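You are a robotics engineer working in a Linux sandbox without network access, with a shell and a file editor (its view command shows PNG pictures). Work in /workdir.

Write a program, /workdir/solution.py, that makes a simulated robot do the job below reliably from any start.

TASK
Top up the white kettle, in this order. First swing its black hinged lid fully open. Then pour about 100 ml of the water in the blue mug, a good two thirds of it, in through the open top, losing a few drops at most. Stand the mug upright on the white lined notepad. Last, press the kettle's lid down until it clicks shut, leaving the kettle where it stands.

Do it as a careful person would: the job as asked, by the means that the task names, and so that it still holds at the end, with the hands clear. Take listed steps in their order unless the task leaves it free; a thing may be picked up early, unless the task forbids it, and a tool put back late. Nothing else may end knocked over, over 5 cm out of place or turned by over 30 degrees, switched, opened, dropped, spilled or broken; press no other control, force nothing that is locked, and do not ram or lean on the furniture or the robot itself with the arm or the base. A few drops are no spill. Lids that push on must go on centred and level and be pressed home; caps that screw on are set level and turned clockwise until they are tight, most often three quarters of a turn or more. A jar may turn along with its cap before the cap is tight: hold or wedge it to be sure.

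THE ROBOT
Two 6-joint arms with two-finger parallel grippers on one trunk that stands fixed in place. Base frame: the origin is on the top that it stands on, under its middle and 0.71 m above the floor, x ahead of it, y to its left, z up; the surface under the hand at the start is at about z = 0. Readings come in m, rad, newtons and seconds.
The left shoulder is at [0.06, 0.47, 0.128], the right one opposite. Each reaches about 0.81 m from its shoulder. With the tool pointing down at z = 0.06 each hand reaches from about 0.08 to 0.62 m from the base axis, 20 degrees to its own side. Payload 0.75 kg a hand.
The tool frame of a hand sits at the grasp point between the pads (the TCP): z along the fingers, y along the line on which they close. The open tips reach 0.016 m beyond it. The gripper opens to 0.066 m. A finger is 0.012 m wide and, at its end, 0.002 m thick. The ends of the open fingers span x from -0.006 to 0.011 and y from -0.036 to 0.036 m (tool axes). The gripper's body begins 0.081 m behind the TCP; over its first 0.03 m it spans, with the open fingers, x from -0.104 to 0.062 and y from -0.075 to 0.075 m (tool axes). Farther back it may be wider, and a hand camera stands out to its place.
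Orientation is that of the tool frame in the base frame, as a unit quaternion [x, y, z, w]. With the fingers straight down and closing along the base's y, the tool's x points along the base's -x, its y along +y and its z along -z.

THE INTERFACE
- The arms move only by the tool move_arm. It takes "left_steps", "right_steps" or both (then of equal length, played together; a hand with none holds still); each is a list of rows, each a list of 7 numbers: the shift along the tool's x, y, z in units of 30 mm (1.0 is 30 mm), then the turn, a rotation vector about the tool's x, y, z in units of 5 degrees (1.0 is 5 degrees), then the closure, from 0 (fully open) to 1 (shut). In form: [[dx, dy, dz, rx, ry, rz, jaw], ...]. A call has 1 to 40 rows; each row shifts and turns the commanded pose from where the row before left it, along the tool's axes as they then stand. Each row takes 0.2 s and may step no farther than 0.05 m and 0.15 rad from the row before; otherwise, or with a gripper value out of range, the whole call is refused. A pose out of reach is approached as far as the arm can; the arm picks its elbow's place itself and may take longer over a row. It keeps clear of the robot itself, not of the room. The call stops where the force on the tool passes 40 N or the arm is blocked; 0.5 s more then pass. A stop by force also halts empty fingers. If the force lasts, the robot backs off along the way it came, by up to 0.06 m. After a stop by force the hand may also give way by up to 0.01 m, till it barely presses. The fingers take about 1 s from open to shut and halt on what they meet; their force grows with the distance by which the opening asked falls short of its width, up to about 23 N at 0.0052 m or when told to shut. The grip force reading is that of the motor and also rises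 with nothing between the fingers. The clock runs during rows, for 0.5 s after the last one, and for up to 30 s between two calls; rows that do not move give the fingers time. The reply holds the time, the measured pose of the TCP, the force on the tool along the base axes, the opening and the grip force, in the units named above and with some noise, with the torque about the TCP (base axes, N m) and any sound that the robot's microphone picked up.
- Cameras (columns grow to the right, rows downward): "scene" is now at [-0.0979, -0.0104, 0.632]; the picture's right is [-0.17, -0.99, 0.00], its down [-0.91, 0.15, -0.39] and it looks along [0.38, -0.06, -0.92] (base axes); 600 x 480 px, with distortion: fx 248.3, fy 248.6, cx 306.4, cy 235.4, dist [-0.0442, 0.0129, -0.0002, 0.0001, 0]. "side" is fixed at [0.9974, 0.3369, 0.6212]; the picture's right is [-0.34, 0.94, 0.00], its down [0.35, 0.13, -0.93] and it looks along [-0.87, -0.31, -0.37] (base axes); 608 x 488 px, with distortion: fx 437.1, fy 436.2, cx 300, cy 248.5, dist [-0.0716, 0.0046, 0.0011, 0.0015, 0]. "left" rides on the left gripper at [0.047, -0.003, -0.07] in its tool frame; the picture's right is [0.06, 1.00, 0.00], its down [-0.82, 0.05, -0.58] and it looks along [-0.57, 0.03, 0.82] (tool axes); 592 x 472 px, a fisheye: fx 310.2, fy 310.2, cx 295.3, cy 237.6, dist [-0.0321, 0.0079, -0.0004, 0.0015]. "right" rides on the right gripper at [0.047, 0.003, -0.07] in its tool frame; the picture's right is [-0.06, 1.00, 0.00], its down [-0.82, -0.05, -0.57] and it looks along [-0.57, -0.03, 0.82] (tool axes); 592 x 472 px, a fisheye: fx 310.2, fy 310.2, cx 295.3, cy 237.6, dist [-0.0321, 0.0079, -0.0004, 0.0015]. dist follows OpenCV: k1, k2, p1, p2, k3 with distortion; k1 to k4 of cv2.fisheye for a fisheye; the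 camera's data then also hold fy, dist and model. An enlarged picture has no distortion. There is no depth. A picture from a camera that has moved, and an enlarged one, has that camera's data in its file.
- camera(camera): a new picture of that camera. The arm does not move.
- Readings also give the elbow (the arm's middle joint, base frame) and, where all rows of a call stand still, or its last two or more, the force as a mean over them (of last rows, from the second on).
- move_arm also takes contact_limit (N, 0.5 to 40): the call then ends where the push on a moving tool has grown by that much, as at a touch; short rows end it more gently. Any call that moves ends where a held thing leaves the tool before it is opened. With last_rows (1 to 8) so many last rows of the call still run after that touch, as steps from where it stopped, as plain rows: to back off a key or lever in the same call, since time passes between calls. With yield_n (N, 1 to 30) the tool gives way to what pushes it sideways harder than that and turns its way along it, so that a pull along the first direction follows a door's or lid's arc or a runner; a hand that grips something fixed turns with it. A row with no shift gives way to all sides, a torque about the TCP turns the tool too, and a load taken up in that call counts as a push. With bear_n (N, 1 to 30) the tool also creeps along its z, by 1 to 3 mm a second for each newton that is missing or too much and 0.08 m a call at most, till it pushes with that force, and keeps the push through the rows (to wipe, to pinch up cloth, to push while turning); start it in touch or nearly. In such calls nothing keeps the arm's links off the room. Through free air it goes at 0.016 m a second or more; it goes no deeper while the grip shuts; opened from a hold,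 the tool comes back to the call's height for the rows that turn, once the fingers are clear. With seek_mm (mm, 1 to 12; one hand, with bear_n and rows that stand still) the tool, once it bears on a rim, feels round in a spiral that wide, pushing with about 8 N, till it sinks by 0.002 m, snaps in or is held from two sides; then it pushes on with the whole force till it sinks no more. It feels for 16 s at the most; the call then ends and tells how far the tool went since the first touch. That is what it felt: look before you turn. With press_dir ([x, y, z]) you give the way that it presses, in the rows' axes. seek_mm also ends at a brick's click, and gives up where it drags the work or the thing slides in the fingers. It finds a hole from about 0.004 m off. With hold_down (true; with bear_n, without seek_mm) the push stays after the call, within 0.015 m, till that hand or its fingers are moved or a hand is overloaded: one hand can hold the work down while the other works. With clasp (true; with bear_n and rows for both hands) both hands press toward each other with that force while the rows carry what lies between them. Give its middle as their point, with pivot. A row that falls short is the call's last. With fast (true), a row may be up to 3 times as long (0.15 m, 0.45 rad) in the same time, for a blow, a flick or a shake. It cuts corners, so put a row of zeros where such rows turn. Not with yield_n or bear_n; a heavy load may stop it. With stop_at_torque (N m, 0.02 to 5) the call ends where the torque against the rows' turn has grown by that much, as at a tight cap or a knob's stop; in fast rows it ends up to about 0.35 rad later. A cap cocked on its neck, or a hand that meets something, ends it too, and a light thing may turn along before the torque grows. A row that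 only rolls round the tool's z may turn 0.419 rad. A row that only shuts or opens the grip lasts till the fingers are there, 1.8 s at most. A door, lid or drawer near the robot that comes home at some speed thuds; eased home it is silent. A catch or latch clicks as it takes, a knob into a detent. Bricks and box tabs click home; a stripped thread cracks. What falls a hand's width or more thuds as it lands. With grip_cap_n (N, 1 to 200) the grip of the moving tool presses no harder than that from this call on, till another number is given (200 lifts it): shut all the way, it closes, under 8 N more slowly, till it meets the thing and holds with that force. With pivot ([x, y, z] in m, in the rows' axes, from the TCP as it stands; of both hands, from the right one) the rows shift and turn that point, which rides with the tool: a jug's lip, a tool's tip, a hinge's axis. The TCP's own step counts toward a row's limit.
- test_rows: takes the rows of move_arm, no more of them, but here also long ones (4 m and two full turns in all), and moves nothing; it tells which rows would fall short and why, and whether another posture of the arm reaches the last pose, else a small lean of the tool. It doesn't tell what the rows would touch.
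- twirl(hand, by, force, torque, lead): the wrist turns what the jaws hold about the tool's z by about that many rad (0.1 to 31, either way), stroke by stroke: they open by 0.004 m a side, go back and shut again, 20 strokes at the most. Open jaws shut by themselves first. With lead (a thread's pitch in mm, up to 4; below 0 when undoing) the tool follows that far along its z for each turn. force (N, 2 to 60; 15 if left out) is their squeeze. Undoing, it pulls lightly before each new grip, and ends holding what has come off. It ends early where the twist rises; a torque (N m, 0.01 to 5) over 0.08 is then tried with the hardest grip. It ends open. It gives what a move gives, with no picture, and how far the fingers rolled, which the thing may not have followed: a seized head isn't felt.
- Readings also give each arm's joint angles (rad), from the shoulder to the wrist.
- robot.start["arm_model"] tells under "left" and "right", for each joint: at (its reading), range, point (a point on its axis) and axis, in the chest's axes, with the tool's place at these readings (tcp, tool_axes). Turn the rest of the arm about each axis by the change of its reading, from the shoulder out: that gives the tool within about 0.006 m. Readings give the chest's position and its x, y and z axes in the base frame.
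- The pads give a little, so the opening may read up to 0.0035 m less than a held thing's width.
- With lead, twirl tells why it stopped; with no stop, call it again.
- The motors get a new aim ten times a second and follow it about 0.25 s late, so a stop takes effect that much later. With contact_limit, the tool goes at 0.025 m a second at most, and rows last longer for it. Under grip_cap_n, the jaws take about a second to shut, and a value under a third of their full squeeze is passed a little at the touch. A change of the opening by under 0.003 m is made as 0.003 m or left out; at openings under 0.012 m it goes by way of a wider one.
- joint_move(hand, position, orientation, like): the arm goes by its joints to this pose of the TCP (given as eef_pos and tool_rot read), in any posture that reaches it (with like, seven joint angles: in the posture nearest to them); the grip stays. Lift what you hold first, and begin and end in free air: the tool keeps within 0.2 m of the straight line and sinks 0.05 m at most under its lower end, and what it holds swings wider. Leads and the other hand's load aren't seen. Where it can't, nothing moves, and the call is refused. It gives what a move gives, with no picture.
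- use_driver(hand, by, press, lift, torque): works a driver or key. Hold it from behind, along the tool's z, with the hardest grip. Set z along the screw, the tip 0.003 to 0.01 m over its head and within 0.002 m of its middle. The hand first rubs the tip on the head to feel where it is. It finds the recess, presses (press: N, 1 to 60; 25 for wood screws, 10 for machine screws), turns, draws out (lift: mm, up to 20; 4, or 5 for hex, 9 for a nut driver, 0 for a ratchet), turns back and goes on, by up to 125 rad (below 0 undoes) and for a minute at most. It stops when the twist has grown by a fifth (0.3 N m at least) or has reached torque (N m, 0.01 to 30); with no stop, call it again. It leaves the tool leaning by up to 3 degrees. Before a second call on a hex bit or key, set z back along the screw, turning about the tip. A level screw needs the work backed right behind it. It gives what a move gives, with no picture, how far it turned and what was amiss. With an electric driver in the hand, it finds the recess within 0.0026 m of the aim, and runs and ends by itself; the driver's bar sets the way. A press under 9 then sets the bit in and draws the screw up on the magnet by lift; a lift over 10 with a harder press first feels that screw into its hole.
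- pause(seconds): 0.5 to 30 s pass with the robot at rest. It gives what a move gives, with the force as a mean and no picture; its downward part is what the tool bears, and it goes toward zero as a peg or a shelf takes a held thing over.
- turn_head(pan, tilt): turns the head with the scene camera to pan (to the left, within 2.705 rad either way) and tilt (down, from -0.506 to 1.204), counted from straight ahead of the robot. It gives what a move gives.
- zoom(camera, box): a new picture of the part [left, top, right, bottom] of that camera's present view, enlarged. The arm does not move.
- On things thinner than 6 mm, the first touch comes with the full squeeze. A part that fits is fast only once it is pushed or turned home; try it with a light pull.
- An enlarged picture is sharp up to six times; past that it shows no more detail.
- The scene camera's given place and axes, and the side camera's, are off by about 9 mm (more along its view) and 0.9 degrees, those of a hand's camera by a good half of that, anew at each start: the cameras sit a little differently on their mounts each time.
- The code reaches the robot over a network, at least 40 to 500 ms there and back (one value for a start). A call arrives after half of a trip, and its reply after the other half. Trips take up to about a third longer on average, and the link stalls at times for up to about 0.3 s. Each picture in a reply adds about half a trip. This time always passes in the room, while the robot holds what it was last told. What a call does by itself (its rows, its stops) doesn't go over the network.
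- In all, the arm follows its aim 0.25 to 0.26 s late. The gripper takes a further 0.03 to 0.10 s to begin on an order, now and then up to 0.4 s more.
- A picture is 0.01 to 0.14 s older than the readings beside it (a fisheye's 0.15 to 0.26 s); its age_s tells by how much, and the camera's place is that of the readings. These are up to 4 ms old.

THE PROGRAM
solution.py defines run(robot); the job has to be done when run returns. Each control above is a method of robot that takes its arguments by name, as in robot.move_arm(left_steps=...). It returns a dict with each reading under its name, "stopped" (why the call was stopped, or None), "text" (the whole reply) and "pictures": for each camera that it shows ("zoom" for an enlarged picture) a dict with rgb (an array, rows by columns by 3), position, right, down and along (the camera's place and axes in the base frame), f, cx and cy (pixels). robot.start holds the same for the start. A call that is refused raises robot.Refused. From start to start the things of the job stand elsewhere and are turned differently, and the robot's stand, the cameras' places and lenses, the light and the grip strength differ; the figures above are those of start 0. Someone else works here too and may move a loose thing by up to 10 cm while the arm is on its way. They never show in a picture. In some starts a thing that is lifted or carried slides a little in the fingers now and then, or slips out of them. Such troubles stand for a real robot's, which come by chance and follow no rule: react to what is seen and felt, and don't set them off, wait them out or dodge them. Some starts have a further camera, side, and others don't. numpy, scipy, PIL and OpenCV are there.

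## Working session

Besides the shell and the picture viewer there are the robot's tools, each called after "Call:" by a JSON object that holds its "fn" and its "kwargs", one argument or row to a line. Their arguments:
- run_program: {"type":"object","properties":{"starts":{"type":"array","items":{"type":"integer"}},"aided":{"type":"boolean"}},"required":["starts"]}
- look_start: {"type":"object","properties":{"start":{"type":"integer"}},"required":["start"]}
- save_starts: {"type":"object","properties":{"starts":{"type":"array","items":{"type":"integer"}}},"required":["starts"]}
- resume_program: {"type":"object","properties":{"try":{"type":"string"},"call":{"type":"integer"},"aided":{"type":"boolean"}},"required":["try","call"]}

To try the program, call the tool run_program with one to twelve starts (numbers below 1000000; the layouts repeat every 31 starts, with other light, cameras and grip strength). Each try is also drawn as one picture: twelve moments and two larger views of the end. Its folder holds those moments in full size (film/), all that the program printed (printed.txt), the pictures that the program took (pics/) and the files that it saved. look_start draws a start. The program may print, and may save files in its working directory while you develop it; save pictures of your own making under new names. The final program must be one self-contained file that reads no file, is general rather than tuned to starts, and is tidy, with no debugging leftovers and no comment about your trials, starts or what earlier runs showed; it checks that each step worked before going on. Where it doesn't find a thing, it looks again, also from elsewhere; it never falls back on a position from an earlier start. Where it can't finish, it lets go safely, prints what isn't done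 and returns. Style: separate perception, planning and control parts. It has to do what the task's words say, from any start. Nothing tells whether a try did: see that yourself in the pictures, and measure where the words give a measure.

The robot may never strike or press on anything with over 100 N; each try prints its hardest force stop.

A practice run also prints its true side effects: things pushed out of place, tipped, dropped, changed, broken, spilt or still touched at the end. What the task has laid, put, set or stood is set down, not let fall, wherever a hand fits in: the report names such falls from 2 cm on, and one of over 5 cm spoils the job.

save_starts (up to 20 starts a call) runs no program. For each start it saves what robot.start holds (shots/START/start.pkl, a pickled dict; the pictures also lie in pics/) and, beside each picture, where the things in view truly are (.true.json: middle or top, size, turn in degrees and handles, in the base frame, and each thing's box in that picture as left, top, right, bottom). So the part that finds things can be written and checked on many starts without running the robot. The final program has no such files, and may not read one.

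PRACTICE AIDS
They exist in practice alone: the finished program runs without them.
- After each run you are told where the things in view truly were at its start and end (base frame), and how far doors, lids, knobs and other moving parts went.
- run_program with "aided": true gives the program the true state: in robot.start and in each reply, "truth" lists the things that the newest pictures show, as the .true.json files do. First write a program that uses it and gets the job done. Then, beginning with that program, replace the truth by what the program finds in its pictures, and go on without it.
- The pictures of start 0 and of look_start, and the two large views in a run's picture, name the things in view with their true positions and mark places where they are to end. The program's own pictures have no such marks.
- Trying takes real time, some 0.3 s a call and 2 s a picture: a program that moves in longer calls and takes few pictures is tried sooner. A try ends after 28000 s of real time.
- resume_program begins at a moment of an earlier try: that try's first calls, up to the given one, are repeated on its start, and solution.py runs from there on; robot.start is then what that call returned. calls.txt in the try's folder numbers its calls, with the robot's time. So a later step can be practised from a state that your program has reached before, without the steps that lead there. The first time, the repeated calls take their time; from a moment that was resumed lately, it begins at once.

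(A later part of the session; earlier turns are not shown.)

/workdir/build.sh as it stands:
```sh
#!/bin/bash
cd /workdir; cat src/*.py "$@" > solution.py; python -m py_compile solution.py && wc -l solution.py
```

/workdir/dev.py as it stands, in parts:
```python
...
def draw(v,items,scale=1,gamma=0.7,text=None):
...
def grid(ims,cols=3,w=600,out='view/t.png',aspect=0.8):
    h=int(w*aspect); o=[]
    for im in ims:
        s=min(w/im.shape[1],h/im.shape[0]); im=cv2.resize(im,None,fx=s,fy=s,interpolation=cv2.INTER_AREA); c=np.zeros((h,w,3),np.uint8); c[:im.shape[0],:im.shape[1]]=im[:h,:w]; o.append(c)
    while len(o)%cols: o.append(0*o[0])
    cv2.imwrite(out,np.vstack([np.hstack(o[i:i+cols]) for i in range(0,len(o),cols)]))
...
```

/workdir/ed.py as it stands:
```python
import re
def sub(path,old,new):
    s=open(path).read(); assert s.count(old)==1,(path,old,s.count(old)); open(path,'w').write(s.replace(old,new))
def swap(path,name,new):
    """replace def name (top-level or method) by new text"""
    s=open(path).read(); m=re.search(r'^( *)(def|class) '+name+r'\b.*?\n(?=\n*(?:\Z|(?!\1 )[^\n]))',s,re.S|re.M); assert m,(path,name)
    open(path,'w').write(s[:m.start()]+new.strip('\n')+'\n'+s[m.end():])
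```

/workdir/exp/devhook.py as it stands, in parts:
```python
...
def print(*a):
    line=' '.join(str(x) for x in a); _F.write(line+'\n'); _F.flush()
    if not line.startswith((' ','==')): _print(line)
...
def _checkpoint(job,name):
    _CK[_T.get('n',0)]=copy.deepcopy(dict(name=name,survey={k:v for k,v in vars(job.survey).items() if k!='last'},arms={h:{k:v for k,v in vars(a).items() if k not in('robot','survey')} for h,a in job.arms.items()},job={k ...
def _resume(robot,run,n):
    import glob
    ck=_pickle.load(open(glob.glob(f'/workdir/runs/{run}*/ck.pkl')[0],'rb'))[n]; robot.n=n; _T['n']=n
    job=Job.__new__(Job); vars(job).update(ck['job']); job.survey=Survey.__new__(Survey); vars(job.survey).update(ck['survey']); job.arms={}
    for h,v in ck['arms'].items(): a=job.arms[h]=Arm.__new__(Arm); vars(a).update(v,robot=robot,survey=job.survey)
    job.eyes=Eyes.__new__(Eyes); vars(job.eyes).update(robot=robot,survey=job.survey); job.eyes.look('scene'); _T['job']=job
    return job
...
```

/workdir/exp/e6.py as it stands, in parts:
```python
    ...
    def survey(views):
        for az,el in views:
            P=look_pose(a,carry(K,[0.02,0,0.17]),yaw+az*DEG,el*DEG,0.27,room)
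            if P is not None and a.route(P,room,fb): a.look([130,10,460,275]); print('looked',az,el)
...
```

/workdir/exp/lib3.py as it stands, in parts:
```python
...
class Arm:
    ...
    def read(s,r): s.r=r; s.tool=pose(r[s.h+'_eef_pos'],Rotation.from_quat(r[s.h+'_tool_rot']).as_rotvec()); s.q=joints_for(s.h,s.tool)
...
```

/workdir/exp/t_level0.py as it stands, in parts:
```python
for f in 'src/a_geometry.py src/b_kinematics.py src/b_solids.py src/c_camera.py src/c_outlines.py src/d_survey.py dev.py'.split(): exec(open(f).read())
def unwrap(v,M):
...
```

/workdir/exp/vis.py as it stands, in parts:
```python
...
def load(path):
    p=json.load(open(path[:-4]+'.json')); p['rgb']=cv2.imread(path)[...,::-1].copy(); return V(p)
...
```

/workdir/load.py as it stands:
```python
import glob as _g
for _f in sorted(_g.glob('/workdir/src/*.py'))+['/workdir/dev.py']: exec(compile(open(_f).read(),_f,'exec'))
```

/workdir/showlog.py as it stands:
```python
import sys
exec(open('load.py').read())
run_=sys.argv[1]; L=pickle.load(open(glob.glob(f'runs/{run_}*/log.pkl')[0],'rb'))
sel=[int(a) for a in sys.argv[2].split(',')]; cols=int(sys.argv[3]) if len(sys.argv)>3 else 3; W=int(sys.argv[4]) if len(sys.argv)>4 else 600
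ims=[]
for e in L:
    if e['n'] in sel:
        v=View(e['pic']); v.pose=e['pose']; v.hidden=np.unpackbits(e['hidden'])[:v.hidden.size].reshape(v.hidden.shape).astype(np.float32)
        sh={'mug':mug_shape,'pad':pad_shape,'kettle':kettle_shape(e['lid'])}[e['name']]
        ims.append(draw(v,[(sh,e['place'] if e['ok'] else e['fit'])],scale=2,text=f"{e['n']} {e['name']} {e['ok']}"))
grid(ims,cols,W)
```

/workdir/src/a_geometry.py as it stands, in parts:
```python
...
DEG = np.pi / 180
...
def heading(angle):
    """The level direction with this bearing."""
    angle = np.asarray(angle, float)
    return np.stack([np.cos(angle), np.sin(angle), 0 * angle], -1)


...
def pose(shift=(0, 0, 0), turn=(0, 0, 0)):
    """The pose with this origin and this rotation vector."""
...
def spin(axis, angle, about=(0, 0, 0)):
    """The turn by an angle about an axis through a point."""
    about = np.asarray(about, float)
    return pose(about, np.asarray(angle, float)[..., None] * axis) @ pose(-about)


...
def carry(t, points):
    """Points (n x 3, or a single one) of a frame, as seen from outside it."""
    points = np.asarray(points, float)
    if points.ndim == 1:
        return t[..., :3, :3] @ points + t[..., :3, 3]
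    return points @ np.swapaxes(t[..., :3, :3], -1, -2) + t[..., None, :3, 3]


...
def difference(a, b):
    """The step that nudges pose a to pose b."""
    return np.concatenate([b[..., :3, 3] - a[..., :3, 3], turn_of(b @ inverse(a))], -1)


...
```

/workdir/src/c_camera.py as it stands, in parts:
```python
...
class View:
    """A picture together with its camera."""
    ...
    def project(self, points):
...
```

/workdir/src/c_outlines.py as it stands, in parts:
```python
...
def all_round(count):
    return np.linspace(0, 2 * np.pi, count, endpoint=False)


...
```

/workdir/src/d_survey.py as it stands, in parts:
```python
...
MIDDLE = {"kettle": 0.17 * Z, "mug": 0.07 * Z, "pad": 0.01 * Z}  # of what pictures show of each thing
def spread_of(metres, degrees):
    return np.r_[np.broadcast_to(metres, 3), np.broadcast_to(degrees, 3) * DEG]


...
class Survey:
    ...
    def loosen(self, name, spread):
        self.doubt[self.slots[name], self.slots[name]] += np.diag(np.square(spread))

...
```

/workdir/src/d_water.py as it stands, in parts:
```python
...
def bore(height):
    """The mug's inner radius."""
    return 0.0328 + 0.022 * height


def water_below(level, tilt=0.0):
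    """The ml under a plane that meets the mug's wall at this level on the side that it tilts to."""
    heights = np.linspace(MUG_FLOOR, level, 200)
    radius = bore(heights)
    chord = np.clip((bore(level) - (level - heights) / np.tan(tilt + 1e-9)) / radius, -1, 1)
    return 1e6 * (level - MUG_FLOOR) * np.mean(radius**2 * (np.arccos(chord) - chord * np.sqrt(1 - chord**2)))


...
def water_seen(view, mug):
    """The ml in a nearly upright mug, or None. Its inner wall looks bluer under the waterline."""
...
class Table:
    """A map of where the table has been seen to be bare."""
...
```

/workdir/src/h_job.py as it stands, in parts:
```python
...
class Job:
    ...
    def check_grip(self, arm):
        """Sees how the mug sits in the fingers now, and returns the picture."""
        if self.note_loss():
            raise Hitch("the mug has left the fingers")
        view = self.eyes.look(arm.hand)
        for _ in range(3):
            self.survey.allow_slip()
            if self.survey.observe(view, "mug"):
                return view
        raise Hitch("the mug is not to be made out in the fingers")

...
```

Call:
{"fn": "run_program", "kwargs": {
  "starts": [14,17,20,21,2],
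  "aided": true
}}

```text
start 14: the program crashed; ended at 314 s after 148 calls; force stops 0; side effects: none; picture: runs/021_start14/film.png
truly, at the start (base frame, m): kettle lid middle [0.392, 0.072, 0.199], turned to -0.0 degrees (shut 0.0, open 82.0); mug middle [0.032, -0.156, 0.048], turned 92.0 degrees; kettle middle [0.365, 0.065, 0.098], turned -164.0 degrees; scribble pad middle [0.243, -0.255, 0.005], turned -72.0 degrees; grey twin marker middle [0.324, 0.426, 0.011], turned -88.0 degrees; wooden pen tray middle [0.285, -0.45, 0.012], turned 0.0 degrees; short grey twin marker cap middle [0.26, 0.424, 0.011], turned 92.0 degrees; frosted gel pen middle [0.3, 0.481, 0.004], turned -97.0 degrees; blue gel pen middle [0.29, 0.414, 0.009], turned -89.0 degrees; white gel pen middle [0.286, 0.456, 0.004], turned -90.0 degrees; long grey twin marker cap middle [0.363, 0.427, 0.012], turned -88.0 degrees; black charcoal pencil middle [0.308, 0.441, 0.004], turned -88.0 degrees; red twin marker middle [0.323, 0.432, 0.005], turned -88.0 degrees; white gel pen cap middle [0.34, 0.456, 0.004], turned -90.0 degrees; blue gel pen cap middle [0.35, 0.416, 0.009], turned -89.0 degrees; red gel pen middle [0.293, 0.42, 0.004], turned -88.0 degrees
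truly, at the end (base frame, m): kettle lid middle [0.391, 0.072, 0.199], turned to -0.0 degrees (shut 0.0, open 82.0); mug middle [0.22, -0.246, 0.058], turned 165.0 degrees; kettle middle [0.363, 0.066, 0.098], turned -165.0 degrees; scribble pad middle [0.243, -0.255, 0.005], turned -72.0 degrees; grey twin marker middle [0.324, 0.426, 0.011], turned -88.0 degrees; short grey twin marker cap middle [0.26, 0.424, 0.011], turned 92.0 degrees; blue gel pen middle [0.29, 0.414, 0.009], turned -89.0 degrees; wooden pen tray middle [0.285, -0.45, 0.012], turned 0.0 degrees; frosted gel pen middle [0.3, 0.481, 0.004], turned -97.0 degrees; white gel pen middle [0.286, 0.456, 0.004], turned -90.0 degrees; black charcoal pencil middle [0.308, 0.441, 0.004], turned -88.0 degrees; long grey twin marker cap middle [0.363, 0.427, 0.012], turned -88.0 degrees; white gel pen cap middle [0.34, 0.456, 0.004], turned -90.0 degrees; blue gel pen cap middle [0.35, 0.416, 0.009], turned -89.0 degrees; red gel pen middle [0.293, 0.42, 0.004], turned -88.0 degrees; dark sketching pencil middle [0.319, 0.409, 0.004], turned -90.0 degrees
truly, parts that move: kettle lid turns from 0 (shut) to 82 (open) degrees: -0 at the start, -0 to 82 on the way, -0 at the end; kettle switch turns from 0 (shut) to 14 (open) degrees: -0 at the start, -0 to -0 on the way, 0 at the end; right table drawer slides from 0 (shut) to 280 (open) mm: 0 at the start, 0 to 0 on the way, 0 at the end
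poured about 106 of 137 ml
Done.
clock 311.1 cpu 54.67626415
Traceback (most recent call last):
  File "solution.py", line 1988, in run
    print('clock',_CLOCK[0],'cpu',_time.process_time()); _pickle.dump(_LOG,open('log.pkl','wb')); _pickle.dump(_MOVES,open('moves.pkl','wb')); _pickle.dump(_CK,open('ck.pkl','wb'))
                                                                                                                                               ~~~~~~~~~~~~^^^^^^^^^^^^^^^^^^^^^^^^^
_pickle.PicklingError: Can't pickle <class '<run_path>.Table'>: import of module '<run_path>' failed

start 17: the program crashed; ended at 203 s after 100 calls; force stops 0; side effects: none; picture: runs/021_start17/film.png
truly, at the start (base frame, m): kettle lid middle [0.179, 0.111, 0.199], turned to -0.0 degrees (shut 0.0, open 82.0); mug middle [0.008, -0.211, 0.048], turned -153.0 degrees; kettle middle [0.207, 0.116, 0.098], turned 10.0 degrees; scribble pad middle [0.202, -0.246, 0.005], turned -172.0 degrees; grey twin marker middle [0.324, 0.426, 0.011], turned -88.0 degrees; wooden pen tray middle [0.285, -0.45, 0.012], turned 0.0 degrees; short grey twin marker cap middle [0.26, 0.424, 0.011], turned 92.0 degrees; blue gel pen middle [0.29, 0.414, 0.009], turned -89.0 degrees; frosted gel pen middle [0.3, 0.481, 0.004], turned -97.0 degrees; white gel pen middle [0.286, 0.456, 0.004], turned -90.0 degrees; long grey twin marker cap middle [0.363, 0.427, 0.012], turned -88.0 degrees; black charcoal pencil middle [0.308, 0.441, 0.004], turned -88.0 degrees; red twin marker middle [0.323, 0.432, 0.005], turned -88.0 degrees; white gel pen cap middle [0.34, 0.456, 0.004], turned -90.0 degrees; blue gel pen cap middle [0.35, 0.416, 0.009], turned -89.0 degrees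; red gel pen middle [0.293, 0.42, 0.004], turned -88.0 degrees
truly, at the end (base frame, m): kettle lid middle [0.179, 0.11, 0.199], turned to -0.0 degrees (shut 0.0, open 82.0); mug middle [0.206, -0.225, 0.058], turned 117.0 degrees; kettle middle [0.206, 0.115, 0.098], turned 11.0 degrees; scribble pad middle [0.202, -0.246, 0.005], turned -172.0 degrees; grey twin marker middle [0.324, 0.426, 0.011], turned -88.0 degrees; short grey twin marker cap middle [0.26, 0.424, 0.011], turned 92.0 degrees; frosted gel pen middle [0.3, 0.481, 0.004], turned -97.0 degrees; blue gel pen middle [0.29, 0.414, 0.009], turned -89.0 degrees; white gel pen middle [0.286, 0.456, 0.004], turned -90.0 degrees; long grey twin marker cap middle [0.363, 0.427, 0.012], turned -88.0 degrees; black charcoal pencil middle [0.308, 0.441, 0.004], turned -88.0 degrees; red twin marker middle [0.323, 0.432, 0.005], turned -88.0 degrees; white gel pen cap middle [0.34, 0.456, 0.004], turned -90.0 degrees; blue gel pen cap middle [0.35, 0.416, 0.009], turned -89.0 degrees; wooden pen tray middle [0.285, -0.45, 0.012], turned 0.0 degrees; red gel pen middle [0.293, 0.42, 0.004], turned -88.0 degrees
truly, parts that move: kettle lid turns from 0 (shut) to 82 (open) degrees: -0 at the start, -0 to 81.8 on the way, -0 at the end; kettle switch turns from 0 (shut) to 14 (open) degrees: -0 at the start, -0 to -0 on the way, 0 at the end; right table drawer slides from 0 (shut) to 280 (open) mm: 0 at the start, 0 to 0 on the way, 0 at the end
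poured about 101 of 140 ml
Done.
clock 200.1 cpu 31.301466991
Traceback (most recent call last):
  File "solution.py", line 1988, in run
    print('clock',_CLOCK[0],'cpu',_time.process_time()); _pickle.dump(_LOG,open('log.pkl','wb')); _pickle.dump(_MOVES,open('moves.pkl','wb')); _pickle.dump(_CK,open('ck.pkl','wb'))
                                                                                                                                               ~~~~~~~~~~~~^^^^^^^^^^^^^^^^^^^^^^^^^
_pickle.PicklingError: Can't pickle <class '<run_path>.Table'>: import of module '<run_path>' failed

start 20: the program crashed; ended at 198 s after 94 calls; force stops 0; side effects: none; picture: runs/021_start20/film.png
truly, at the start (base frame, m): kettle lid middle [0.312, 0.013, 0.199], turned to -0.0 degrees (shut 0.0, open 82.0); mug middle [0.105, -0.226, 0.048], turned -114.0 degrees; kettle middle [0.318, 0.041, 0.098], turned 80.0 degrees; scribble pad middle [0.319, -0.269, 0.005], turned -118.0 degrees; wooden pen tray middle [0.285, -0.5, 0.012], turned 0.0 degrees; frosted gel pen middle [0.3, 0.431, 0.004], turned -97.0 degrees; black sign pen middle [0.357, 0.489, 0.005], turned -99.0 degrees; grey twin-tip pen middle [0.337, 0.506, 0.004], turned -100.0 degrees; broad pen nib middle [0.276, 0.516, 0.004], turned to 0.0 degrees (shut 0.0, open 2.0); long double marker cap middle [0.302, 0.533, 0.006], turned 81.0 degrees; peach gel pen middle [0.346, 0.515, 0.005], turned -99.0 degrees; grey twin marker middle [0.324, 0.376, 0.011], turned -88.0 degrees; white gel pen middle [0.286, 0.406, 0.004], turned -90.0 degrees; white gel pen cap middle [0.34, 0.406, 0.004], turned -90.0 degrees; thick black marker middle [0.332, 0.553, 0.008], turned -97.0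 degrees; black double marker middle [0.367, 0.522, 0.005], turned -99.0 degrees
truly, at the end (base frame, m): kettle lid middle [0.311, 0.014, 0.199], turned to -0.0 degrees (shut 0.0, open 82.0); mug middle [0.336, -0.276, 0.058], turned -40.0 degrees; kettle middle [0.317, 0.041, 0.098], turned 79.0 degrees; scribble pad middle [0.319, -0.269, 0.005], turned -118.0 degrees; black sign pen middle [0.357, 0.489, 0.005], turned -99.0 degrees; grey twin-tip pen middle [0.337, 0.506, 0.004], turned -100.0 degrees; frosted gel pen middle [0.3, 0.431, 0.004], turned -97.0 degrees; broad pen nib middle [0.276, 0.516, 0.004], turned to 0.0 degrees (shut 0.0, open 2.0); long double marker cap middle [0.302, 0.533, 0.006], turned 81.0 degrees; peach gel pen middle [0.346, 0.515, 0.005], turned -99.0 degrees; thick black marker middle [0.332, 0.553, 0.008], turned -97.0 degrees; black double marker middle [0.367, 0.522, 0.005], turned -99.0 degrees; wooden pen tray middle [0.285, -0.5, 0.012], turned 0.0 degrees; grey twin marker middle [0.324, 0.376, 0.011], turned -88.0 degrees; white gel pen middle [0.286, 0.406, 0.004], turned -90.0 degrees; white gel pen cap middle [0.34, 0.406, 0.004], turned -90.0 degrees
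truly, parts that move: kettle lid turns from 0 (shut) to 82 (open) degrees: -0 at the start, -0 to 82 on the way, -0 at the end; broad pen nib turns from 0 (shut) to 2 (open) degrees: 0 at the start, 0 to 0 on the way, 0 at the end; kettle switch turns from 0 (shut) to 14 (open) degrees: -0 at the start, -0 to -0 on the way, 0 at the end; right table drawer slides from 0 (shut) to 280 (open) mm: 0 at the start, 0 to 0 on the way, 0 at the end
poured about 102 of 135 ml
Done.
clock 195.2 cpu 34.643489357
Traceback (most recent call last):
  File "solution.py", line 1988, in run
    print('clock',_CLOCK[0],'cpu',_time.process_time()); _pickle.dump(_LOG,open('log.pkl','wb')); _pickle.dump(_MOVES,open('moves.pkl','wb')); _pickle.dump(_CK,open('ck.pkl','wb'))
                                                                                                                                               ~~~~~~~~~~~~^^^^^^^^^^^^^^^^^^^^^^^^^
_pickle.PicklingError: Can't pickle <class '<run_path>.Table'>: import of module '<run_path>' failed

start 21: the program crashed; ended at 255 s after 148 calls; force stops 0; side effects: none; picture: runs/021_start21/film.png
truly, at the start (base frame, m): kettle lid middle [0.438, 0.138, 0.199], turned to -0.0 degrees (shut 0.0, open 82.0); mug middle [0.052, -0.106, 0.048], turned 174.0 degrees; kettle middle [0.466, 0.13, 0.098], turned -14.0 degrees; scribble pad middle [0.405, -0.2, 0.005], turned 105.0 degrees; grey twin marker middle [0.324, 0.426, 0.011], turned -88.0 degrees; wooden pen tray middle [0.285, -0.45, 0.012], turned 0.0 degrees; short grey twin marker cap middle [0.26, 0.424, 0.011], turned 92.0 degrees; frosted gel pen middle [0.3, 0.481, 0.004], turned -97.0 degrees; blue gel pen middle [0.29, 0.414, 0.009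], turned -89.0 degrees; white gel pen middle [0.286, 0.456, 0.004], turned -90.0 degrees; long grey twin marker cap middle [0.363, 0.427, 0.012], turned -88.0 degrees; black charcoal pencil middle [0.308, 0.441, 0.004], turned -88.0 degrees; red twin marker middle [0.323, 0.432, 0.005], turned -88.0 degrees; white gel pen cap middle [0.34, 0.456, 0.004], turned -90.0 degrees; blue gel pen cap middle [0.35, 0.416, 0.009], turned -89.0 degrees; red gel pen middle [0.293, 0.42, 0.004], turned -88.0 degrees
truly, at the end (base frame, m): kettle lid middle [0.437, 0.138, 0.199], turned to -0.0 degrees (shut 0.0, open 82.0); mug middle [0.401, -0.181, 0.058], turned 122.0 degrees; kettle middle [0.464, 0.131, 0.098], turned -14.0 degrees; scribble pad middle [0.405, -0.2, 0.005], turned 104.0 degrees; grey twin marker middle [0.324, 0.426, 0.011], turned -88.0 degrees; short grey twin marker cap middle [0.26, 0.424, 0.011], turned 92.0 degrees; blue gel pen middle [0.29, 0.414, 0.009], turned -89.0 degrees; frosted gel pen middle [0.3, 0.481, 0.004], turned -97.0 degrees; white gel pen middle [0.286, 0.456, 0.004], turned -90.0 degrees; black charcoal pencil middle [0.308, 0.441, 0.004], turned -88.0 degrees; long grey twin marker cap middle [0.363, 0.427, 0.012], turned -88.0 degrees; red twin marker middle [0.323, 0.432, 0.005], turned -88.0 degrees; white gel pen cap middle [0.34, 0.456, 0.004], turned -90.0 degrees; wooden pen tray middle [0.285, -0.45, 0.012], turned 0.0 degrees; red gel pen middle [0.293, 0.42, 0.004], turned -88.0 degrees; blue gel pen cap middle [0.35, 0.416, 0.009], turned -89.0 degrees
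truly, parts that move: kettle lid turns from 0 (shut) to 82 (open) degrees: -0 at the start, -0 to 82 on the way, -0 at the end; kettle switch turns from 0 (shut) to 14 (open) degrees: -0 at the start, -0 to -0 on the way, 0 at the end; right table drawer slides from 0 (shut) to 280 (open) mm: 0 at the start, 0 to 0 on the way, 0 at the end
poured about 95 of 142 ml
Done.
clock 253.1 cpu 45.406163057
Traceback (most recent call last):
  File "solution.py", line 1988, in run
    print('clock',_CLOCK[0],'cpu',_time.process_time()); _pickle.dump(_LOG,open('log.pkl','wb')); _pickle.dump(_MOVES,open('moves.pkl','wb')); _pickle.dump(_CK,open('ck.pkl','wb'))
                                                                                                                                               ~~~~~~~~~~~~^^^^^^^^^^^^^^^^^^^^^^^^^
_pickle.PicklingError: Can't pickle <class '<run_path>.Table'>: import of module '<run_path>' failed

start 2: the program crashed; ended at 290 s after 155 calls; force stops 0; side effects: none; picture: runs/021_start2/film.png
truly, at the start (base frame, m): kettle lid middle [0.32, 0.064, 0.199], turned to -0.0 degrees (shut 0.0, open 82.0); mug middle [0.179, -0.322, 0.048], turned -74.0 degrees; kettle middle [0.299, 0.046, 0.098], turned -138.0 degrees; scribble pad middle [0.362, -0.264, 0.005], turned -61.0 degrees; wooden pen tray middle [0.285, -0.5, 0.012], turned 0.0 degrees; frosted gel pen middle [0.3, 0.431, 0.004], turned -97.0 degrees; black sign pen middle [0.357, 0.489, 0.005], turned -99.0 degrees; grey twin-tip pen middle [0.337, 0.506, 0.004], turned -100.0 degrees; broad pen nib middle [0.276, 0.516, 0.004], turned to 0.0 degrees (shut 0.0, open 2.0); long double marker cap middle [0.302, 0.533, 0.006], turned 81.0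 degrees; peach gel pen middle [0.346, 0.515, 0.005], turned -99.0 degrees; grey twin marker middle [0.324, 0.376, 0.011], turned -88.0 degrees; white gel pen middle [0.286, 0.406, 0.004], turned -90.0 degrees; white gel pen cap middle [0.34, 0.406, 0.004], turned -90.0 degrees; thick black marker middle [0.332, 0.553, 0.008], turned -97.0 degrees; black double marker middle [0.367, 0.522, 0.005], turned -99.0 degrees
truly, at the end (base frame, m): kettle lid middle [0.32, 0.064, 0.199], turned to -0.0 degrees (shut 0.0, open 82.0); mug middle [0.368, -0.276, 0.058], turned -80.0 degrees; kettle middle [0.299, 0.046, 0.098], turned -138.0 degrees; scribble pad middle [0.364, -0.265, 0.005], turned -61.0 degrees; wooden pen tray middle [0.285, -0.5, 0.012], turned 0.0 degrees; broad pen nib middle [0.276, 0.516, 0.004], turned to 0.0 degrees (shut 0.0, open 2.0); frosted gel pen middle [0.3, 0.431, 0.004], turned -97.0 degrees; grey twin-tip pen middle [0.337, 0.506, 0.004], turned -100.0 degrees; long double marker cap middle [0.302, 0.533, 0.006], turned 81.0 degrees; black sign pen middle [0.357, 0.489, 0.005], turned -99.0 degrees; peach gel pen middle [0.346, 0.515, 0.005], turned -99.0 degrees; thick black marker middle [0.332, 0.553, 0.008], turned -97.0 degrees; white gel pen middle [0.286, 0.406, 0.004], turned -90.0 degrees; black double marker middle [0.367, 0.522, 0.005], turned -99.0 degrees; grey twin marker middle [0.324, 0.376, 0.011], turned -88.0 degrees; white gel pen cap middle [0.34, 0.406, 0.004], turned -90.0 degrees
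truly, parts that move: kettle lid turns from 0 (shut) to 82 (open) degrees: -0 at the start, -0 to 82 on the way, -0 at the end; broad pen nib turns from 0 (shut) to 2 (open) degrees: 0 at the start, 0 to 0 on the way, 0 at the end; kettle switch turns from 0 (shut) to 14 (open) degrees: -0 at the start, -0 to -0 on the way, 0 at the end; right table drawer slides from 0 (shut) to 280 (open) mm: 0 at the start, 0 to 0 on the way, 0 at the end
poured about 103 of 139 ml
stand_mug: the mug is not to be made out in the fingers
stand_mug: the mug is not to be made out in the fingers
Done.
clock 288.6 cpu 49.599562907
Traceback (most recent call last):
  File "solution.py", line 1988, in run
    print('clock',_CLOCK[0],'cpu',_time.process_time()); _pickle.dump(_LOG,open('log.pkl','wb')); _pickle.dump(_MOVES,open('moves.pkl','wb')); _pickle.dump(_CK,open('ck.pkl','wb'))
                                                                                                                                               ~~~~~~~~~~~~^^^^^^^^^^^^^^^^^^^^^^^^^
_pickle.PicklingError: Can't pickle <class '<run_path>.Table'>: import of module '<run_path>' failed
```

```bash
cd /workdir; export OMP_NUM_THREADS=1; python - <<'E'
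from ed import *
sub('exp/devhook.py',"if k not in('survey','eyes','arms')}))","if k not in('survey','eyes','arms','table')},table=vars(job.table)))")
sub('exp/devhook.py',"job.arms={}\n","job.arms={}; job.table=Table(); vars(job.table).update(ck['table'])\n")
E
for s in 14 20 21 2; do echo "#### $s"; grep -E "grip r|^==|water_seen|fingers|NO|!|reached" runs/021_start$s/log.txt | grep -v "lid\b.*@" | cut -c1-130 | sed -n '1,70p' | grep -vE "open_lid|take_stock|swing"; done
```

```text
#### 14
== free_hands @10   cpu 17
    fingers left (0,) 0.0231
    fingers left (0.04,) 0.0403
== pour_water @26   cpu 20
== pass_mug @26 right  cpu 21
== take_mug @27 right  cpu 21
    fingers right (0,) 0.0038
  38 t82 right mug ok 1.00 n96 h1.0 err [ 0.7 -0.5 -1.3] tilt 0.2/0 grip r36.0 z67.9 lean0.2
== set_down @38 right  cpu 24
== carry_mug @38 right  cpu 24
  40 t85 right mug ok 1.00 n96 h1.0 err [ 0.5  0.1 -1.4] tilt 0.2/0 grip r36.0 z68.1 lean0.3
  42 t90 right mug ok 1.00 n96 h1.0 err [ 0.5  0.2 -2.3] tilt 0.2/1 grip r36.0 z67.8 lean0.3
    fingers right (0.04,) 0.0395
== take_mug @54 left  cpu 27
    fingers left (0,) 0.0053
  67 t138 left mug ok 0.96 n95 h1.0 err [-2.4  1.2  0.3] tilt 0.8/1 grip r36.5 z68.0 lean0.7
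== gauge @67 left  cpu 32
  68 t138 left mug ok 0.97 n96 h1.0 err [-2.4  1.4  0.4] tilt 0.8/1 grip r36.4 z67.9 lean0.6
    water_seen 136.9220701964944
== tip @68 left lip -152 askew -30 way 270 0.0 0.02 to 78.7 cpu 33
== carry_mug @68 left  cpu 33
  70 t144 left mug ok 0.97 n94 h1.0 err [-2.2  1.   0.5] tilt 0.2/0 grip r36.4 z68.3 lean0.4
  74 t158 left mug ok 0.98 n93 h0.94 err [-2.6 -0.   0.4] tilt 48.9/49 grip r36.5 z67.9 lean1.1
  78 t169 left mug ok 0.93 n88 h0.95 err [-3.7  1.5 -0.4] tilt 79.2/80 grip r36.4 z67.8 lean1.3
   reached 79.22 holds 20.9
== gauge @82 left  cpu 36
== carry_mug @82 left  cpu 36
  84 t188 left mug ok 0.96 n96 h1.0 err [-4.6 -3.   1.3] tilt 0.8/1 grip r36.5 z71.0 lean1.0
    water_seen 30.556442341336208
== stand_mug @84   cpu 39
== pass_mug @85 left  cpu 39
== set_down @85 left  cpu 40
== carry_mug @85 left  cpu 40
  87 t198 left mug ok 0.95 n96 h0.95 err [-5.1 -1.8  1.5] tilt 0.7/1 grip r36.6 z71.6 lean1.2
    fingers left (0.04,) 0.0399
== take_mug @96 right  cpu 45
    fingers right (0,) 0.0038
  108 t237 right mug ok 0.99 n90 h1.0 err [ 1.1 -0.3 -2.5] tilt 0.2/0 grip r35.8 z70.4 lean0.4
== set_down @108 right  cpu 48
== carry_mug @108 right  cpu 48
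  110 t241 right mug ok 0.96 n86 h1.0 err [ 0.9  0.3 -2.3] tilt 0.4/0 grip r35.9 z70.5 lean0.6
  112 t246 right mug ok 0.98 n88 h1.0 err [ 0.9  0.4 -2.1] tilt 0.4/0 grip r35.9 z70.6 lean0.7
    fingers right (0.04,) 0.0395
  123 t262 right pad NO 0.68 n21 h1.0 err [-2.7  1.9  0. ] tilt 0.0/0
  123 t262 right pad NO 0.68 n21 h1.0 err [-2.7  1.9  0. ] tilt 0.0/0
== free_hands @124   cpu 51
    fingers left (0,) 0.0234
     ! 137 heard: click
    fingers left (0.04,) 0.0403
== stand_mug @147   cpu 55
#### 20
== free_hands @10   cpu 18
    fingers left (0,) 0.0231
    fingers left (0.04,) 0.0403
== pour_water @26   cpu 20
== take_mug @31 right  cpu 23
    fingers right (0,) 0.0052
  42 t93 right mug ok 0.96 n100 h1.0 err [-2.1 -9.1 -0.3] tilt 0.7/0 grip r36.1 z68.4 lean1.0
== gauge @42 right  cpu 27
  43 t93 right mug ok 0.97 n97 h1.0 err [-2.1 -9.1 -0.2] tilt 0.7/0 grip r36.0 z68.4 lean1.0
    water_seen 134.97535924919202
== tip @43 right lip -179 askew 60 way 100 0.0 0.02 to 79.2 cpu 27
== carry_mug @43 right  cpu 27
  45 t97 right mug ok 0.99 n101 h1.0 err [-3.  -9.5 -0.5] tilt 0.4/0 grip r36.1 z68.5 lean1.1
  49 t110 right mug ok 0.98 n98 h1.0 err [-2.5  1.6  0.5] tilt 48.3/49 grip r36.1 z68.4 lean1.2
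  53 t121 right mug ok 1.00 n100 h1.0 err [-5.9  1.6 -0.3] tilt 79.5/80 grip r36.1 z68.5 lean1.3
   reached 79.51 holds 19.9
== gauge @57 right  cpu 30
== carry_mug @57 right  cpu 30
  59 t136 right mug ok 1.00 n102 h1.0 err [-1.6 -1.6 -2. ] tilt 0.4/1 grip r36.1 z68.6 lean1.2
    water_seen 32.83330649547923
== stand_mug @59   cpu 30
== set_down @60 right  cpu 31
== carry_mug @60 right  cpu 31
  62 t139 right mug ok 1.00 n102 h1.0 err [-1.2 -1.9 -1.6] tilt 0.3/0 grip r36.1 z68.6 lean1.2
    fingers right (0.04,) 0.04
== free_hands @73   cpu 32
    fingers left (0,) 0.0231
     ! 83 heard: click
    fingers left (0.04,) 0.0403
== stand_mug @93   cpu 35
#### 21
== free_hands @10   cpu 17
    fingers left (0,) 0.0232
    fingers left (0.04,) 0.0403
== pour_water @27   cpu 19
== pass_mug @27 right  cpu 20
== take_mug @28 right  cpu 20
    fingers right (0,) 0.0039
  39 t74 right mug ok 0.98 n89 h1.0 err [-2.9 -2.8 -0.4] tilt 0.2/0 grip r35.6 z67.2 lean0.5
== set_down @39 right  cpu 23
== carry_mug @39 right  cpu 23
  41 t77 right mug ok 0.98 n89 h1.0 err [-3.  -2.8 -0. ] tilt 0.0/0 grip r35.6 z67.2 lean0.6
  43 t81 right mug ok 0.97 n87 h1.0 err [-2.8 -2.9  0.4] tilt 0.4/0 grip r35.6 z67.1 lean0.6
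    fingers right (0.04,) 0.0398
== take_mug @55 left  cpu 26
    fingers left (0,) 0.0053
  66 t120 left mug ok 0.99 n89 h1.0 err [-4.1 -1.8  0.3] tilt 0.4/0 grip r35.7 z65.5 lean1.0
== gauge @66 left  cpu 32
  67 t120 left mug ok 1.00 n88 h1.0 err [-4.2 -1.7  0.3] tilt 0.3/0 grip r35.8 z65.7 lean0.9
    water_seen 142.39887509589087
== tip @67 left lip -124 askew 0 way 90 -0.01 0.02 to 77.4 cpu 32
== carry_mug @67 left  cpu 32
  69 t124 left mug ok 0.97 n87 h1.0 err [-3.7 -2.2  0.6] tilt 0.8/1 grip r35.9 z65.9 lean0.8
  72 t130 left mug ok 0.93 n83 h0.94 err [-4.6 -2.4 -0.8] tilt 47.1/46 grip r36.0 z66.0 lean0.8
  78 t143 left mug ok 0.98 n79 h1.0 err [-4.3 -2.4 -0.6] tilt 77.3/76 grip r36.0 z65.8 lean0.6
   reached 77.31 holds 27.3
== gauge @82 left  cpu 35
== carry_mug @82 left  cpu 35
  84 t158 left mug ok 0.95 n79 h1.0 err [-4.1 -3.2  0.2] tilt 0.2/1 grip r36.1 z66.1 lean0.5
    water_seen 47.748447962640874
== stand_mug @84   cpu 36
== pass_mug @85 left  cpu 36
== set_down @85 left  cpu 37
== carry_mug @85 left  cpu 37
  87 t160 left mug ok 0.95 n76 h0.92 err [-4.2 -3.3  0.9] tilt 0.2/0 grip r36.1 z65.8 lean0.4
    fingers left (0.04,) 0.04
== take_mug @96 right  cpu 38
    fingers right (0,) 0.0042
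  107 t194 right mug ok 0.96 n92 h1.0 err [ 0.1 -0.4 -1.8] tilt 0.2/0 grip r35.9 z69.1 lean0.3
== set_down @107 right  cpu 41
== carry_mug @107 right  cpu 41
  109 t196 right mug ok 0.99 n93 h1.0 err [ 0.4 -0.4 -0.9] tilt 0.5/1 grip r35.9 z69.3 lean0.5
  111 t201 right mug ok 0.96 n92 h1.0 err [-1.5 -1.6  0.3] tilt 0.7/1 grip r35.9 z69.3 lean0.7
    fingers right (0.04,) 0.0403
== free_hands @122   cpu 42
    fingers left (0,) 0.0232
     ! 137 heard: click
    fingers left (0.04,) 0.0403
== stand_mug @147   cpu 45
#### 2
== free_hands @10   cpu 17
    fingers right (0,) 0.0232
    fingers right (0.04,) 0.0403
== pour_water @26   cpu 19
== pass_mug @26 right  cpu 20
== take_mug @26 right  cpu 20
    fingers right (0,) 0.0052
  37 t73 right mug ok 0.99 n67 h1.0 err [ 3.1 -9.8 -0.3] tilt 0.4/0 grip r36.0 z68.5 lean0.1
== set_down @37 right  cpu 23
== carry_mug @37 right  cpu 23
  39 t76 right mug ok 0.97 n69 h0.93 err [ 2.6 -9.8  0.4] tilt 0.6/1 grip r36.0 z68.6 lean0.4
  41 t82 right mug ok 0.97 n69 h0.93 err [ 4.7 -9.8  2.6] tilt 0.8/1 grip r36.0 z68.5 lean0.6
    fingers right (0.04,) 0.04
== take_mug @54 left  cpu 27
    fingers left (0,) 0.0038
  65 t123 left mug ok 0.94 n77 h1.0 err [ 0.2 -9.8 -0.7] tilt 0.3/1 grip r35.6 z65.6 lean0.3
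== gauge @65 left  cpu 31
  66 t123 left mug ok 0.94 n77 h1.0 err [ 0.1 -9.8 -0.7] tilt 0.3/1 grip r35.6 z65.6 lean0.3
    water_seen 138.90239040816138
== tip @66 left lip 96 askew 15 way 280 -0.01 0.02 to 78.2 cpu 31
== carry_mug @66 left  cpu 31
  68 t126 left mug ok 0.91 n75 h0.88 err [  1.1 -10.6  -0.5] tilt 0.2/1 grip r35.6 z65.6 lean0.3
  72 t144 left mug ok 0.95 n89 h1.0 err [ 3.7 -8.2 -3.6] tilt 48.0/50 grip r35.6 z69.4 lean2.4
  77 t156 left mug ok 0.91 n86 h1.0 err [ 4.  -7.  -4.5] tilt 79.0/80 grip r35.6 z69.3 lean2.4
   reached 79.01 holds 21.5
== gauge @81 left  cpu 34
== carry_mug @81 left  cpu 34
  83 t172 left mug ok 0.96 n92 h1.0 err [ 7.  -4.4 -0.4] tilt 0.2/1 grip r35.7 z69.5 lean2.6
    water_seen 35.54132439714145
== stand_mug @83   cpu 34
== pass_mug @84 left  cpu 35
== set_down @84 left  cpu 35
== carry_mug @84 left  cpu 35
  86 t178 left mug ok 0.94 n93 h1.0 err [ 2.9 -8.3  0.2] tilt 0.8/1 grip r35.8 z73.7 lean2.9
    fingers left (0.04,) 0.0395
== take_mug @96 right  cpu 37
    fingers right (0,) 0.0039
  107 t223 right mug ok 0.93 n66 h1.0 err [ 5.2 -7.8 -0.2] tilt 0.5/1 grip r35.6 z67.6 lean0.9
== set_down @107 right  cpu 40
== carry_mug @107 right  cpu 40
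  109 t226 right mug ok 0.94 n68 h1.0 err [ 5.1 -8.5 -0.6] tilt 0.4/1 grip r35.7 z68.2 lean0.9
  111 t233 right mug NO 0.25 n31 h0.12 err [  6.  -18.2  37. ] tilt 0.3/12 grip r35.7 z68.2 lean0.9
  111 t233 right mug NO 0.28 n36 h0.17 err [  6.  -18.2  37. ] tilt 0.3/12 grip r35.7 z68.2 lean0.9
  111 t233 right mug NO 0.27 n35 h0.11 err [  6.  -18.2  37. ] tilt 0.3/12 grip r35.7 z68.2 lean0.9
stand_mug: the mug is not to be made out in the fingers
== stand_mug @114   cpu 43
== set_down @115 right  cpu 43
== carry_mug @115 right  cpu 43
  117 t237 right mug NO 0.28 n18 h0.18 err [  6.2 -18.4  37.1] tilt 0.2/12 grip r35.7 z68.2 lean0.9
  117 t237 right mug NO 0.26 n18 h0.18 err [  6.2 -18.4  37.1] tilt 0.2/12 grip r35.7 z68.2 lean0.9
  117 t237 right mug NO 0.29 n20 h0.18 err [  6.2 -18.4  37.1] tilt 0.2/12 grip r35.7 z68.2 lean0.9
stand_mug: the mug is not to be made out in the fingers
== stand_mug @120   cpu 45
== set_down @121 right  cpu 45
== carry_mug @121 right  cpu 45
  123 t240 right mug NO 0.32 n42 h0.06 err [  6.1 -18.4  37. ] tilt 0.2/12 grip r35.7 z68.2 lean0.9
  123 t240 right mug NO 0.57 n73 h0.54 err [  6.1 -18.4  37. ] tilt 0.2/12 grip r35.7 z68.2 lean0.9
  123 t240 right mug ok 0.93 n125 h0.95 err [  3.2 -12.    1.5] tilt 10.3/12 grip r35.9 z99.1 lean10.5
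    fingers right (0.04,) 0.0395
== free_hands @133   cpu 46
    fingers right (0,) 0.0232
     ! 144 heard: click
    fingers right (0.04,) 0.0403
== stand_mug @154   cpu 49
```

```bash
cd /workdir; export OMP_NUM_THREADS=1; grep -H "water_seen" runs/0{19,20}_start{2,14,17,20,21}/log.txt 2>/dev/null | head -12; python - <<'E'
from ed import *
swap('src/d_survey.py','allow_slip','''
    def allow_slip(self, extent):
        """The pinched wall may have slid along the fingers, round the mug's axis, or swung between the pads."""
        grip, angle = self.grip(), 4 * DEG * np.sqrt(extent)
        slips = [pose(0.004 * extent * grip[:3, 2]), spin(Z, angle), spin(grip[:3, 1], angle, carry(grip, 0.005 * Z))]
        steps = difference(pose(MIDDLE["mug"]), np.array(slips) @ pose(MIDDLE["mug"]))
        self.doubt[self.slots["mug"], self.slots["mug"]] += steps.T @ steps
        self.loosen("mug", extent * spread_of(0.0002, 0.2))
''')
sub('src/h_job.py','''        for _ in range(3):
            self.survey.allow_slip()
''','''        for extent in (1, 2, 4, 5):
            self.survey.allow_slip(extent)
''')
E
cat > exp/t_slip.py <<'E'
exec(open('load.py').read())
L=pickle.load(open('runs/021_start2/log.pkl','rb'))
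print([(e['n'],e['name'],e['ok']) for e in L if 105<e['n']<125])
E
python exp/t_slip.py; python showlog.py 021_start2 109,123,128,129 3 600
```

```text
runs/019_start2/log.txt:    water_seen 139.4473931456472
runs/019_start2/log.txt:    water_seen 40.774927931879674
runs/020_start17/log.txt:    water_seen 137.0947975960235
runs/020_start17/log.txt:    water_seen 135.90343969717753
runs/020_start17/log.txt:    water_seen 135.33506784778191
runs/020_start17/log.txt:    water_seen 135.7982663504506
runs/020_start17/log.txt:    water_seen 135.60407625195924
runs/020_start17/log.txt:    water_seen 136.77980846004215
runs/020_start21/log.txt:    water_seen 116.42541153836981
runs/020_start21/log.txt:    water_seen 16.72533139174467
[(107, 'mug', np.True_), (109, 'mug', np.True_), (111, 'mug', np.False_), (111, 'mug', np.False_), (111, 'mug', np.False_), (112, 'kettle', np.True_), (113, 'pad', True), (115, 'pad', True), (117, 'mug', np.False_), (117, 'mug', np.False_), (117, 'mug', np.False_), (118, 'kettle', np.True_), (119, 'pad', True), (121, 'pad', True), (123, 'mug', np.False_), (123, 'mug', np.False_), (123, 'mug', np.True_), (124, 'pad', True)]
```

View /workdir/view/t.png

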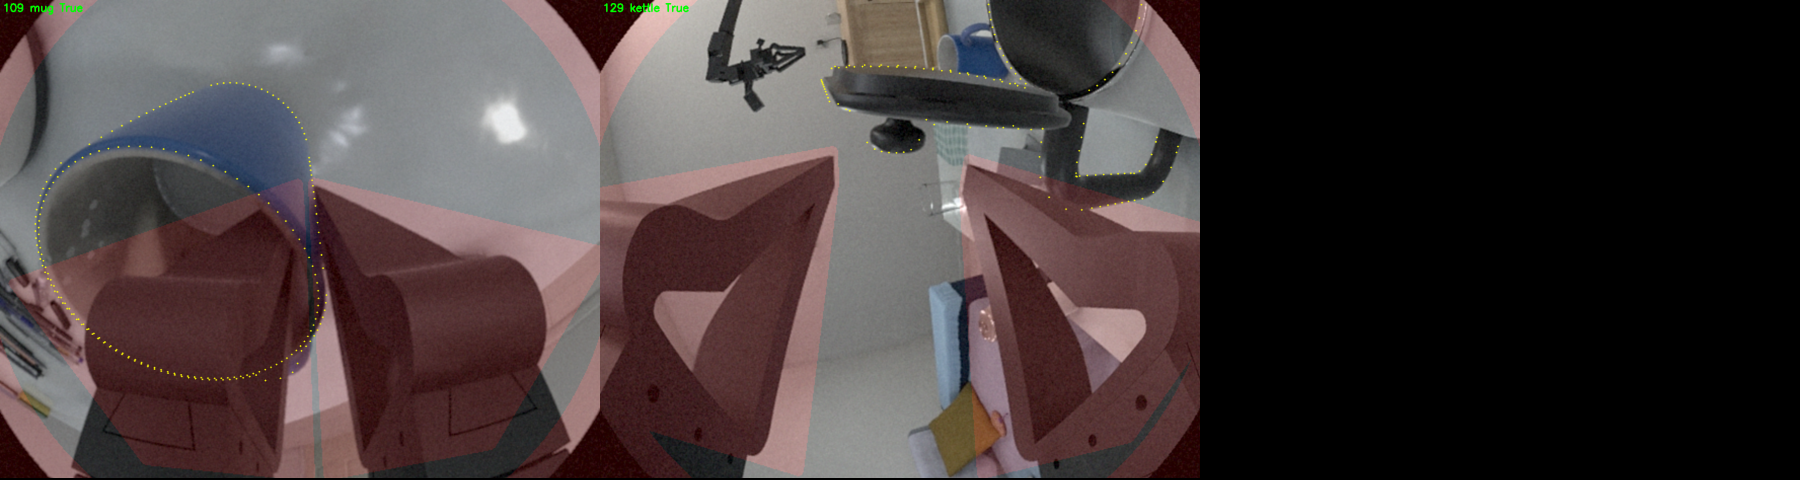

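```bash
cd /workdir; export OMP_NUM_THREADS=1; sed -i "s#runs/{run_}\*/log.pkl#runs/{run_}/log.pkl#" showlog.py; sed -i "s#runs/{run}\*/ck.pkl#runs/{run}/ck.pkl#" exp/devhook.py; cat > exp/t_gauge.py <<'E'
exec(open('load.py').read())
import re
ims=[]
for r in sys.argv[1:]:
    L=pickle.load(open(f'runs/{r}/log.pkl','rb')); lines=open(f'runs/{r}/log.txt').read().splitlines()
    for i,l in enumerate(lines):
        if 'water_seen' in l:
            n=int(lines[i-1].split()[0]); e=[e for e in L if e['n']==n][-1]
            v=View(e['pic']); v.pose=e['pose']; v.hidden=np.unpackbits(e['hidden'])[:v.hidden.size].reshape(v.hidden.shape).astype(np.float32)
            w=water_seen(v,e['place']); lv=np.interp(w or 0,[water_below(z) for z in np.arange(0.008,0.07,0.001)],np.arange(0.008,0.07,0.001))
            ring=carry(e['place'],bore(lv)*heading(all_round(40))+lv*Z)
            v.hidden*=0.0; v.rgb=np.clip(v.rgb.astype(np.float32)*1.8,0,255).astype(np.uint8)
            im=draw(v,[ring],scale=2); c=(v.project(carry(e['place'],0.07*Z))*2).astype(int); im=im[max(c[1]-260,0):c[1]+140,max(c[0]-280,0):c[0]+280].copy()
            cv2.putText(im,f'{r[4:]} {n} {w:.0f}',(5,22),0,0.7,(0,255,0),2); ims.append(im)
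grid(ims,4,480,aspect=0.72)
E
python exp/t_gauge.py 021_start14 021_start17 021_start20 021_start21 021_start2
```

```text
(no output)
```

View /workdir/view/t.png

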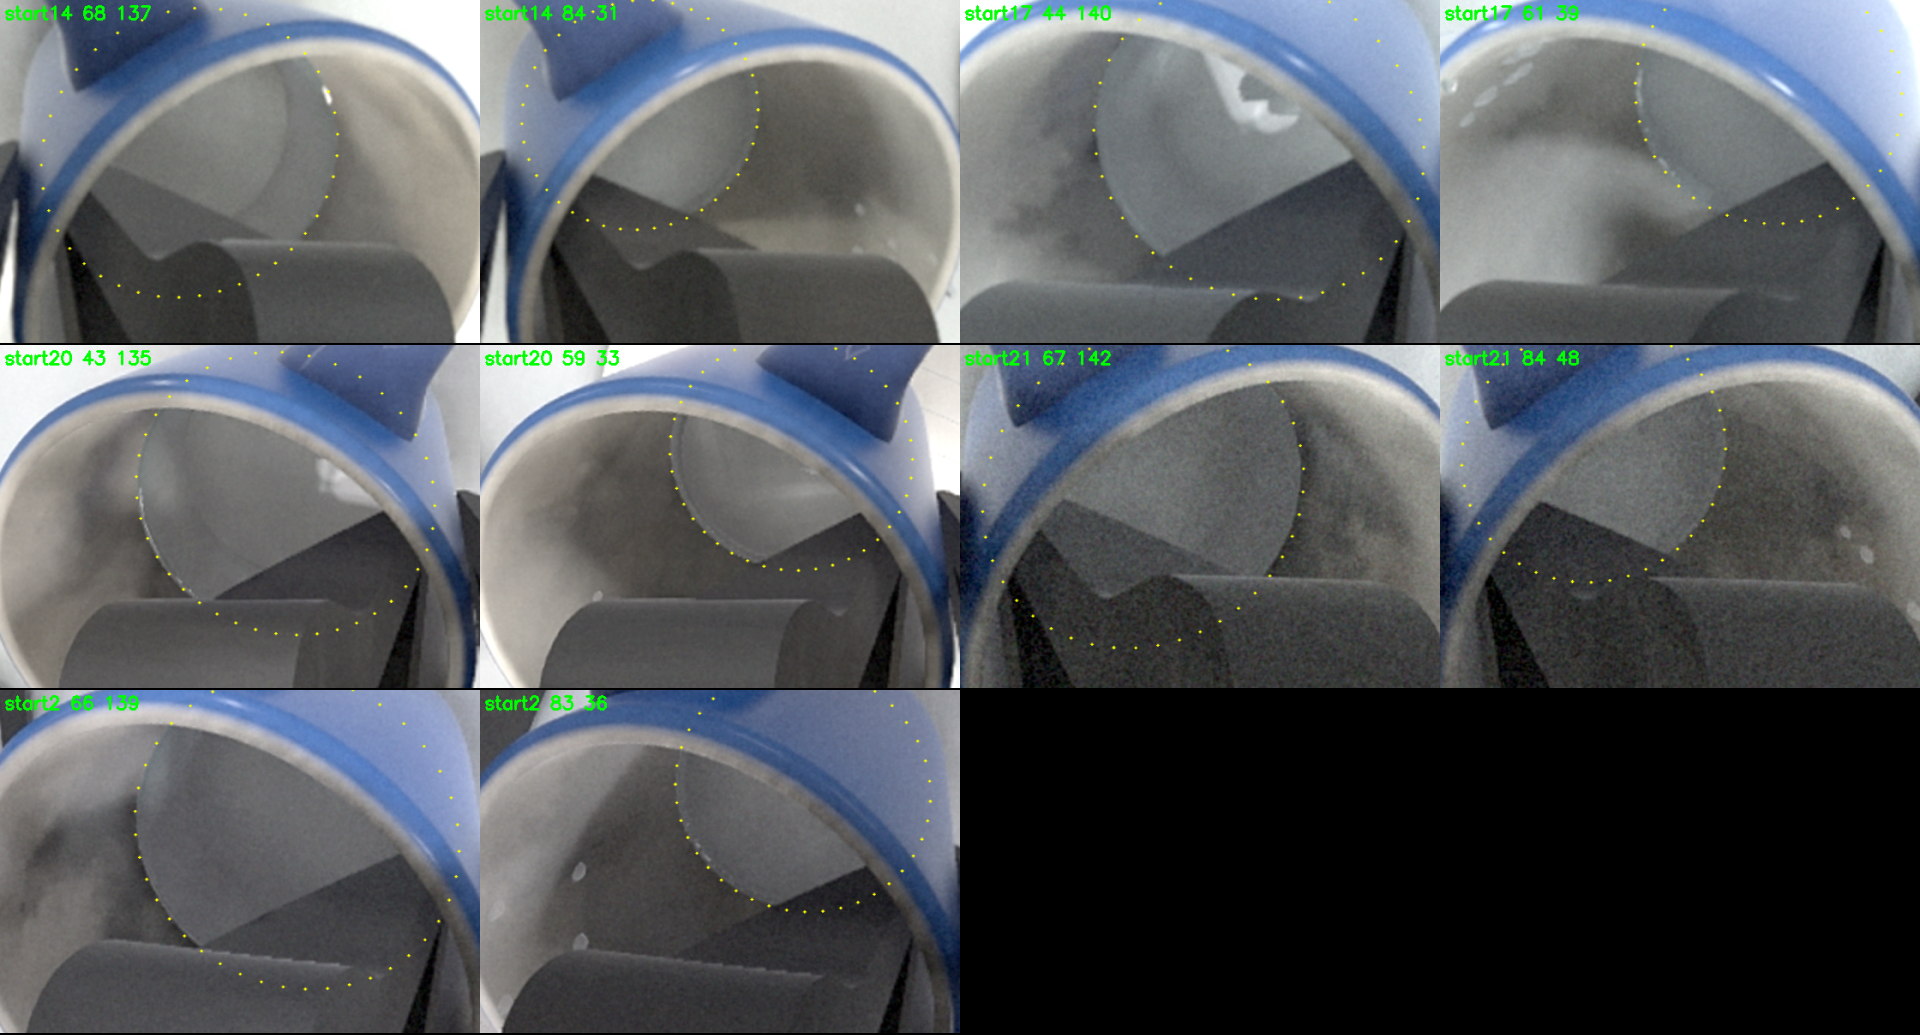

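```bash
cd /workdir; ./build.sh exp/devhook.py
```

```text
1988 solution.py
```

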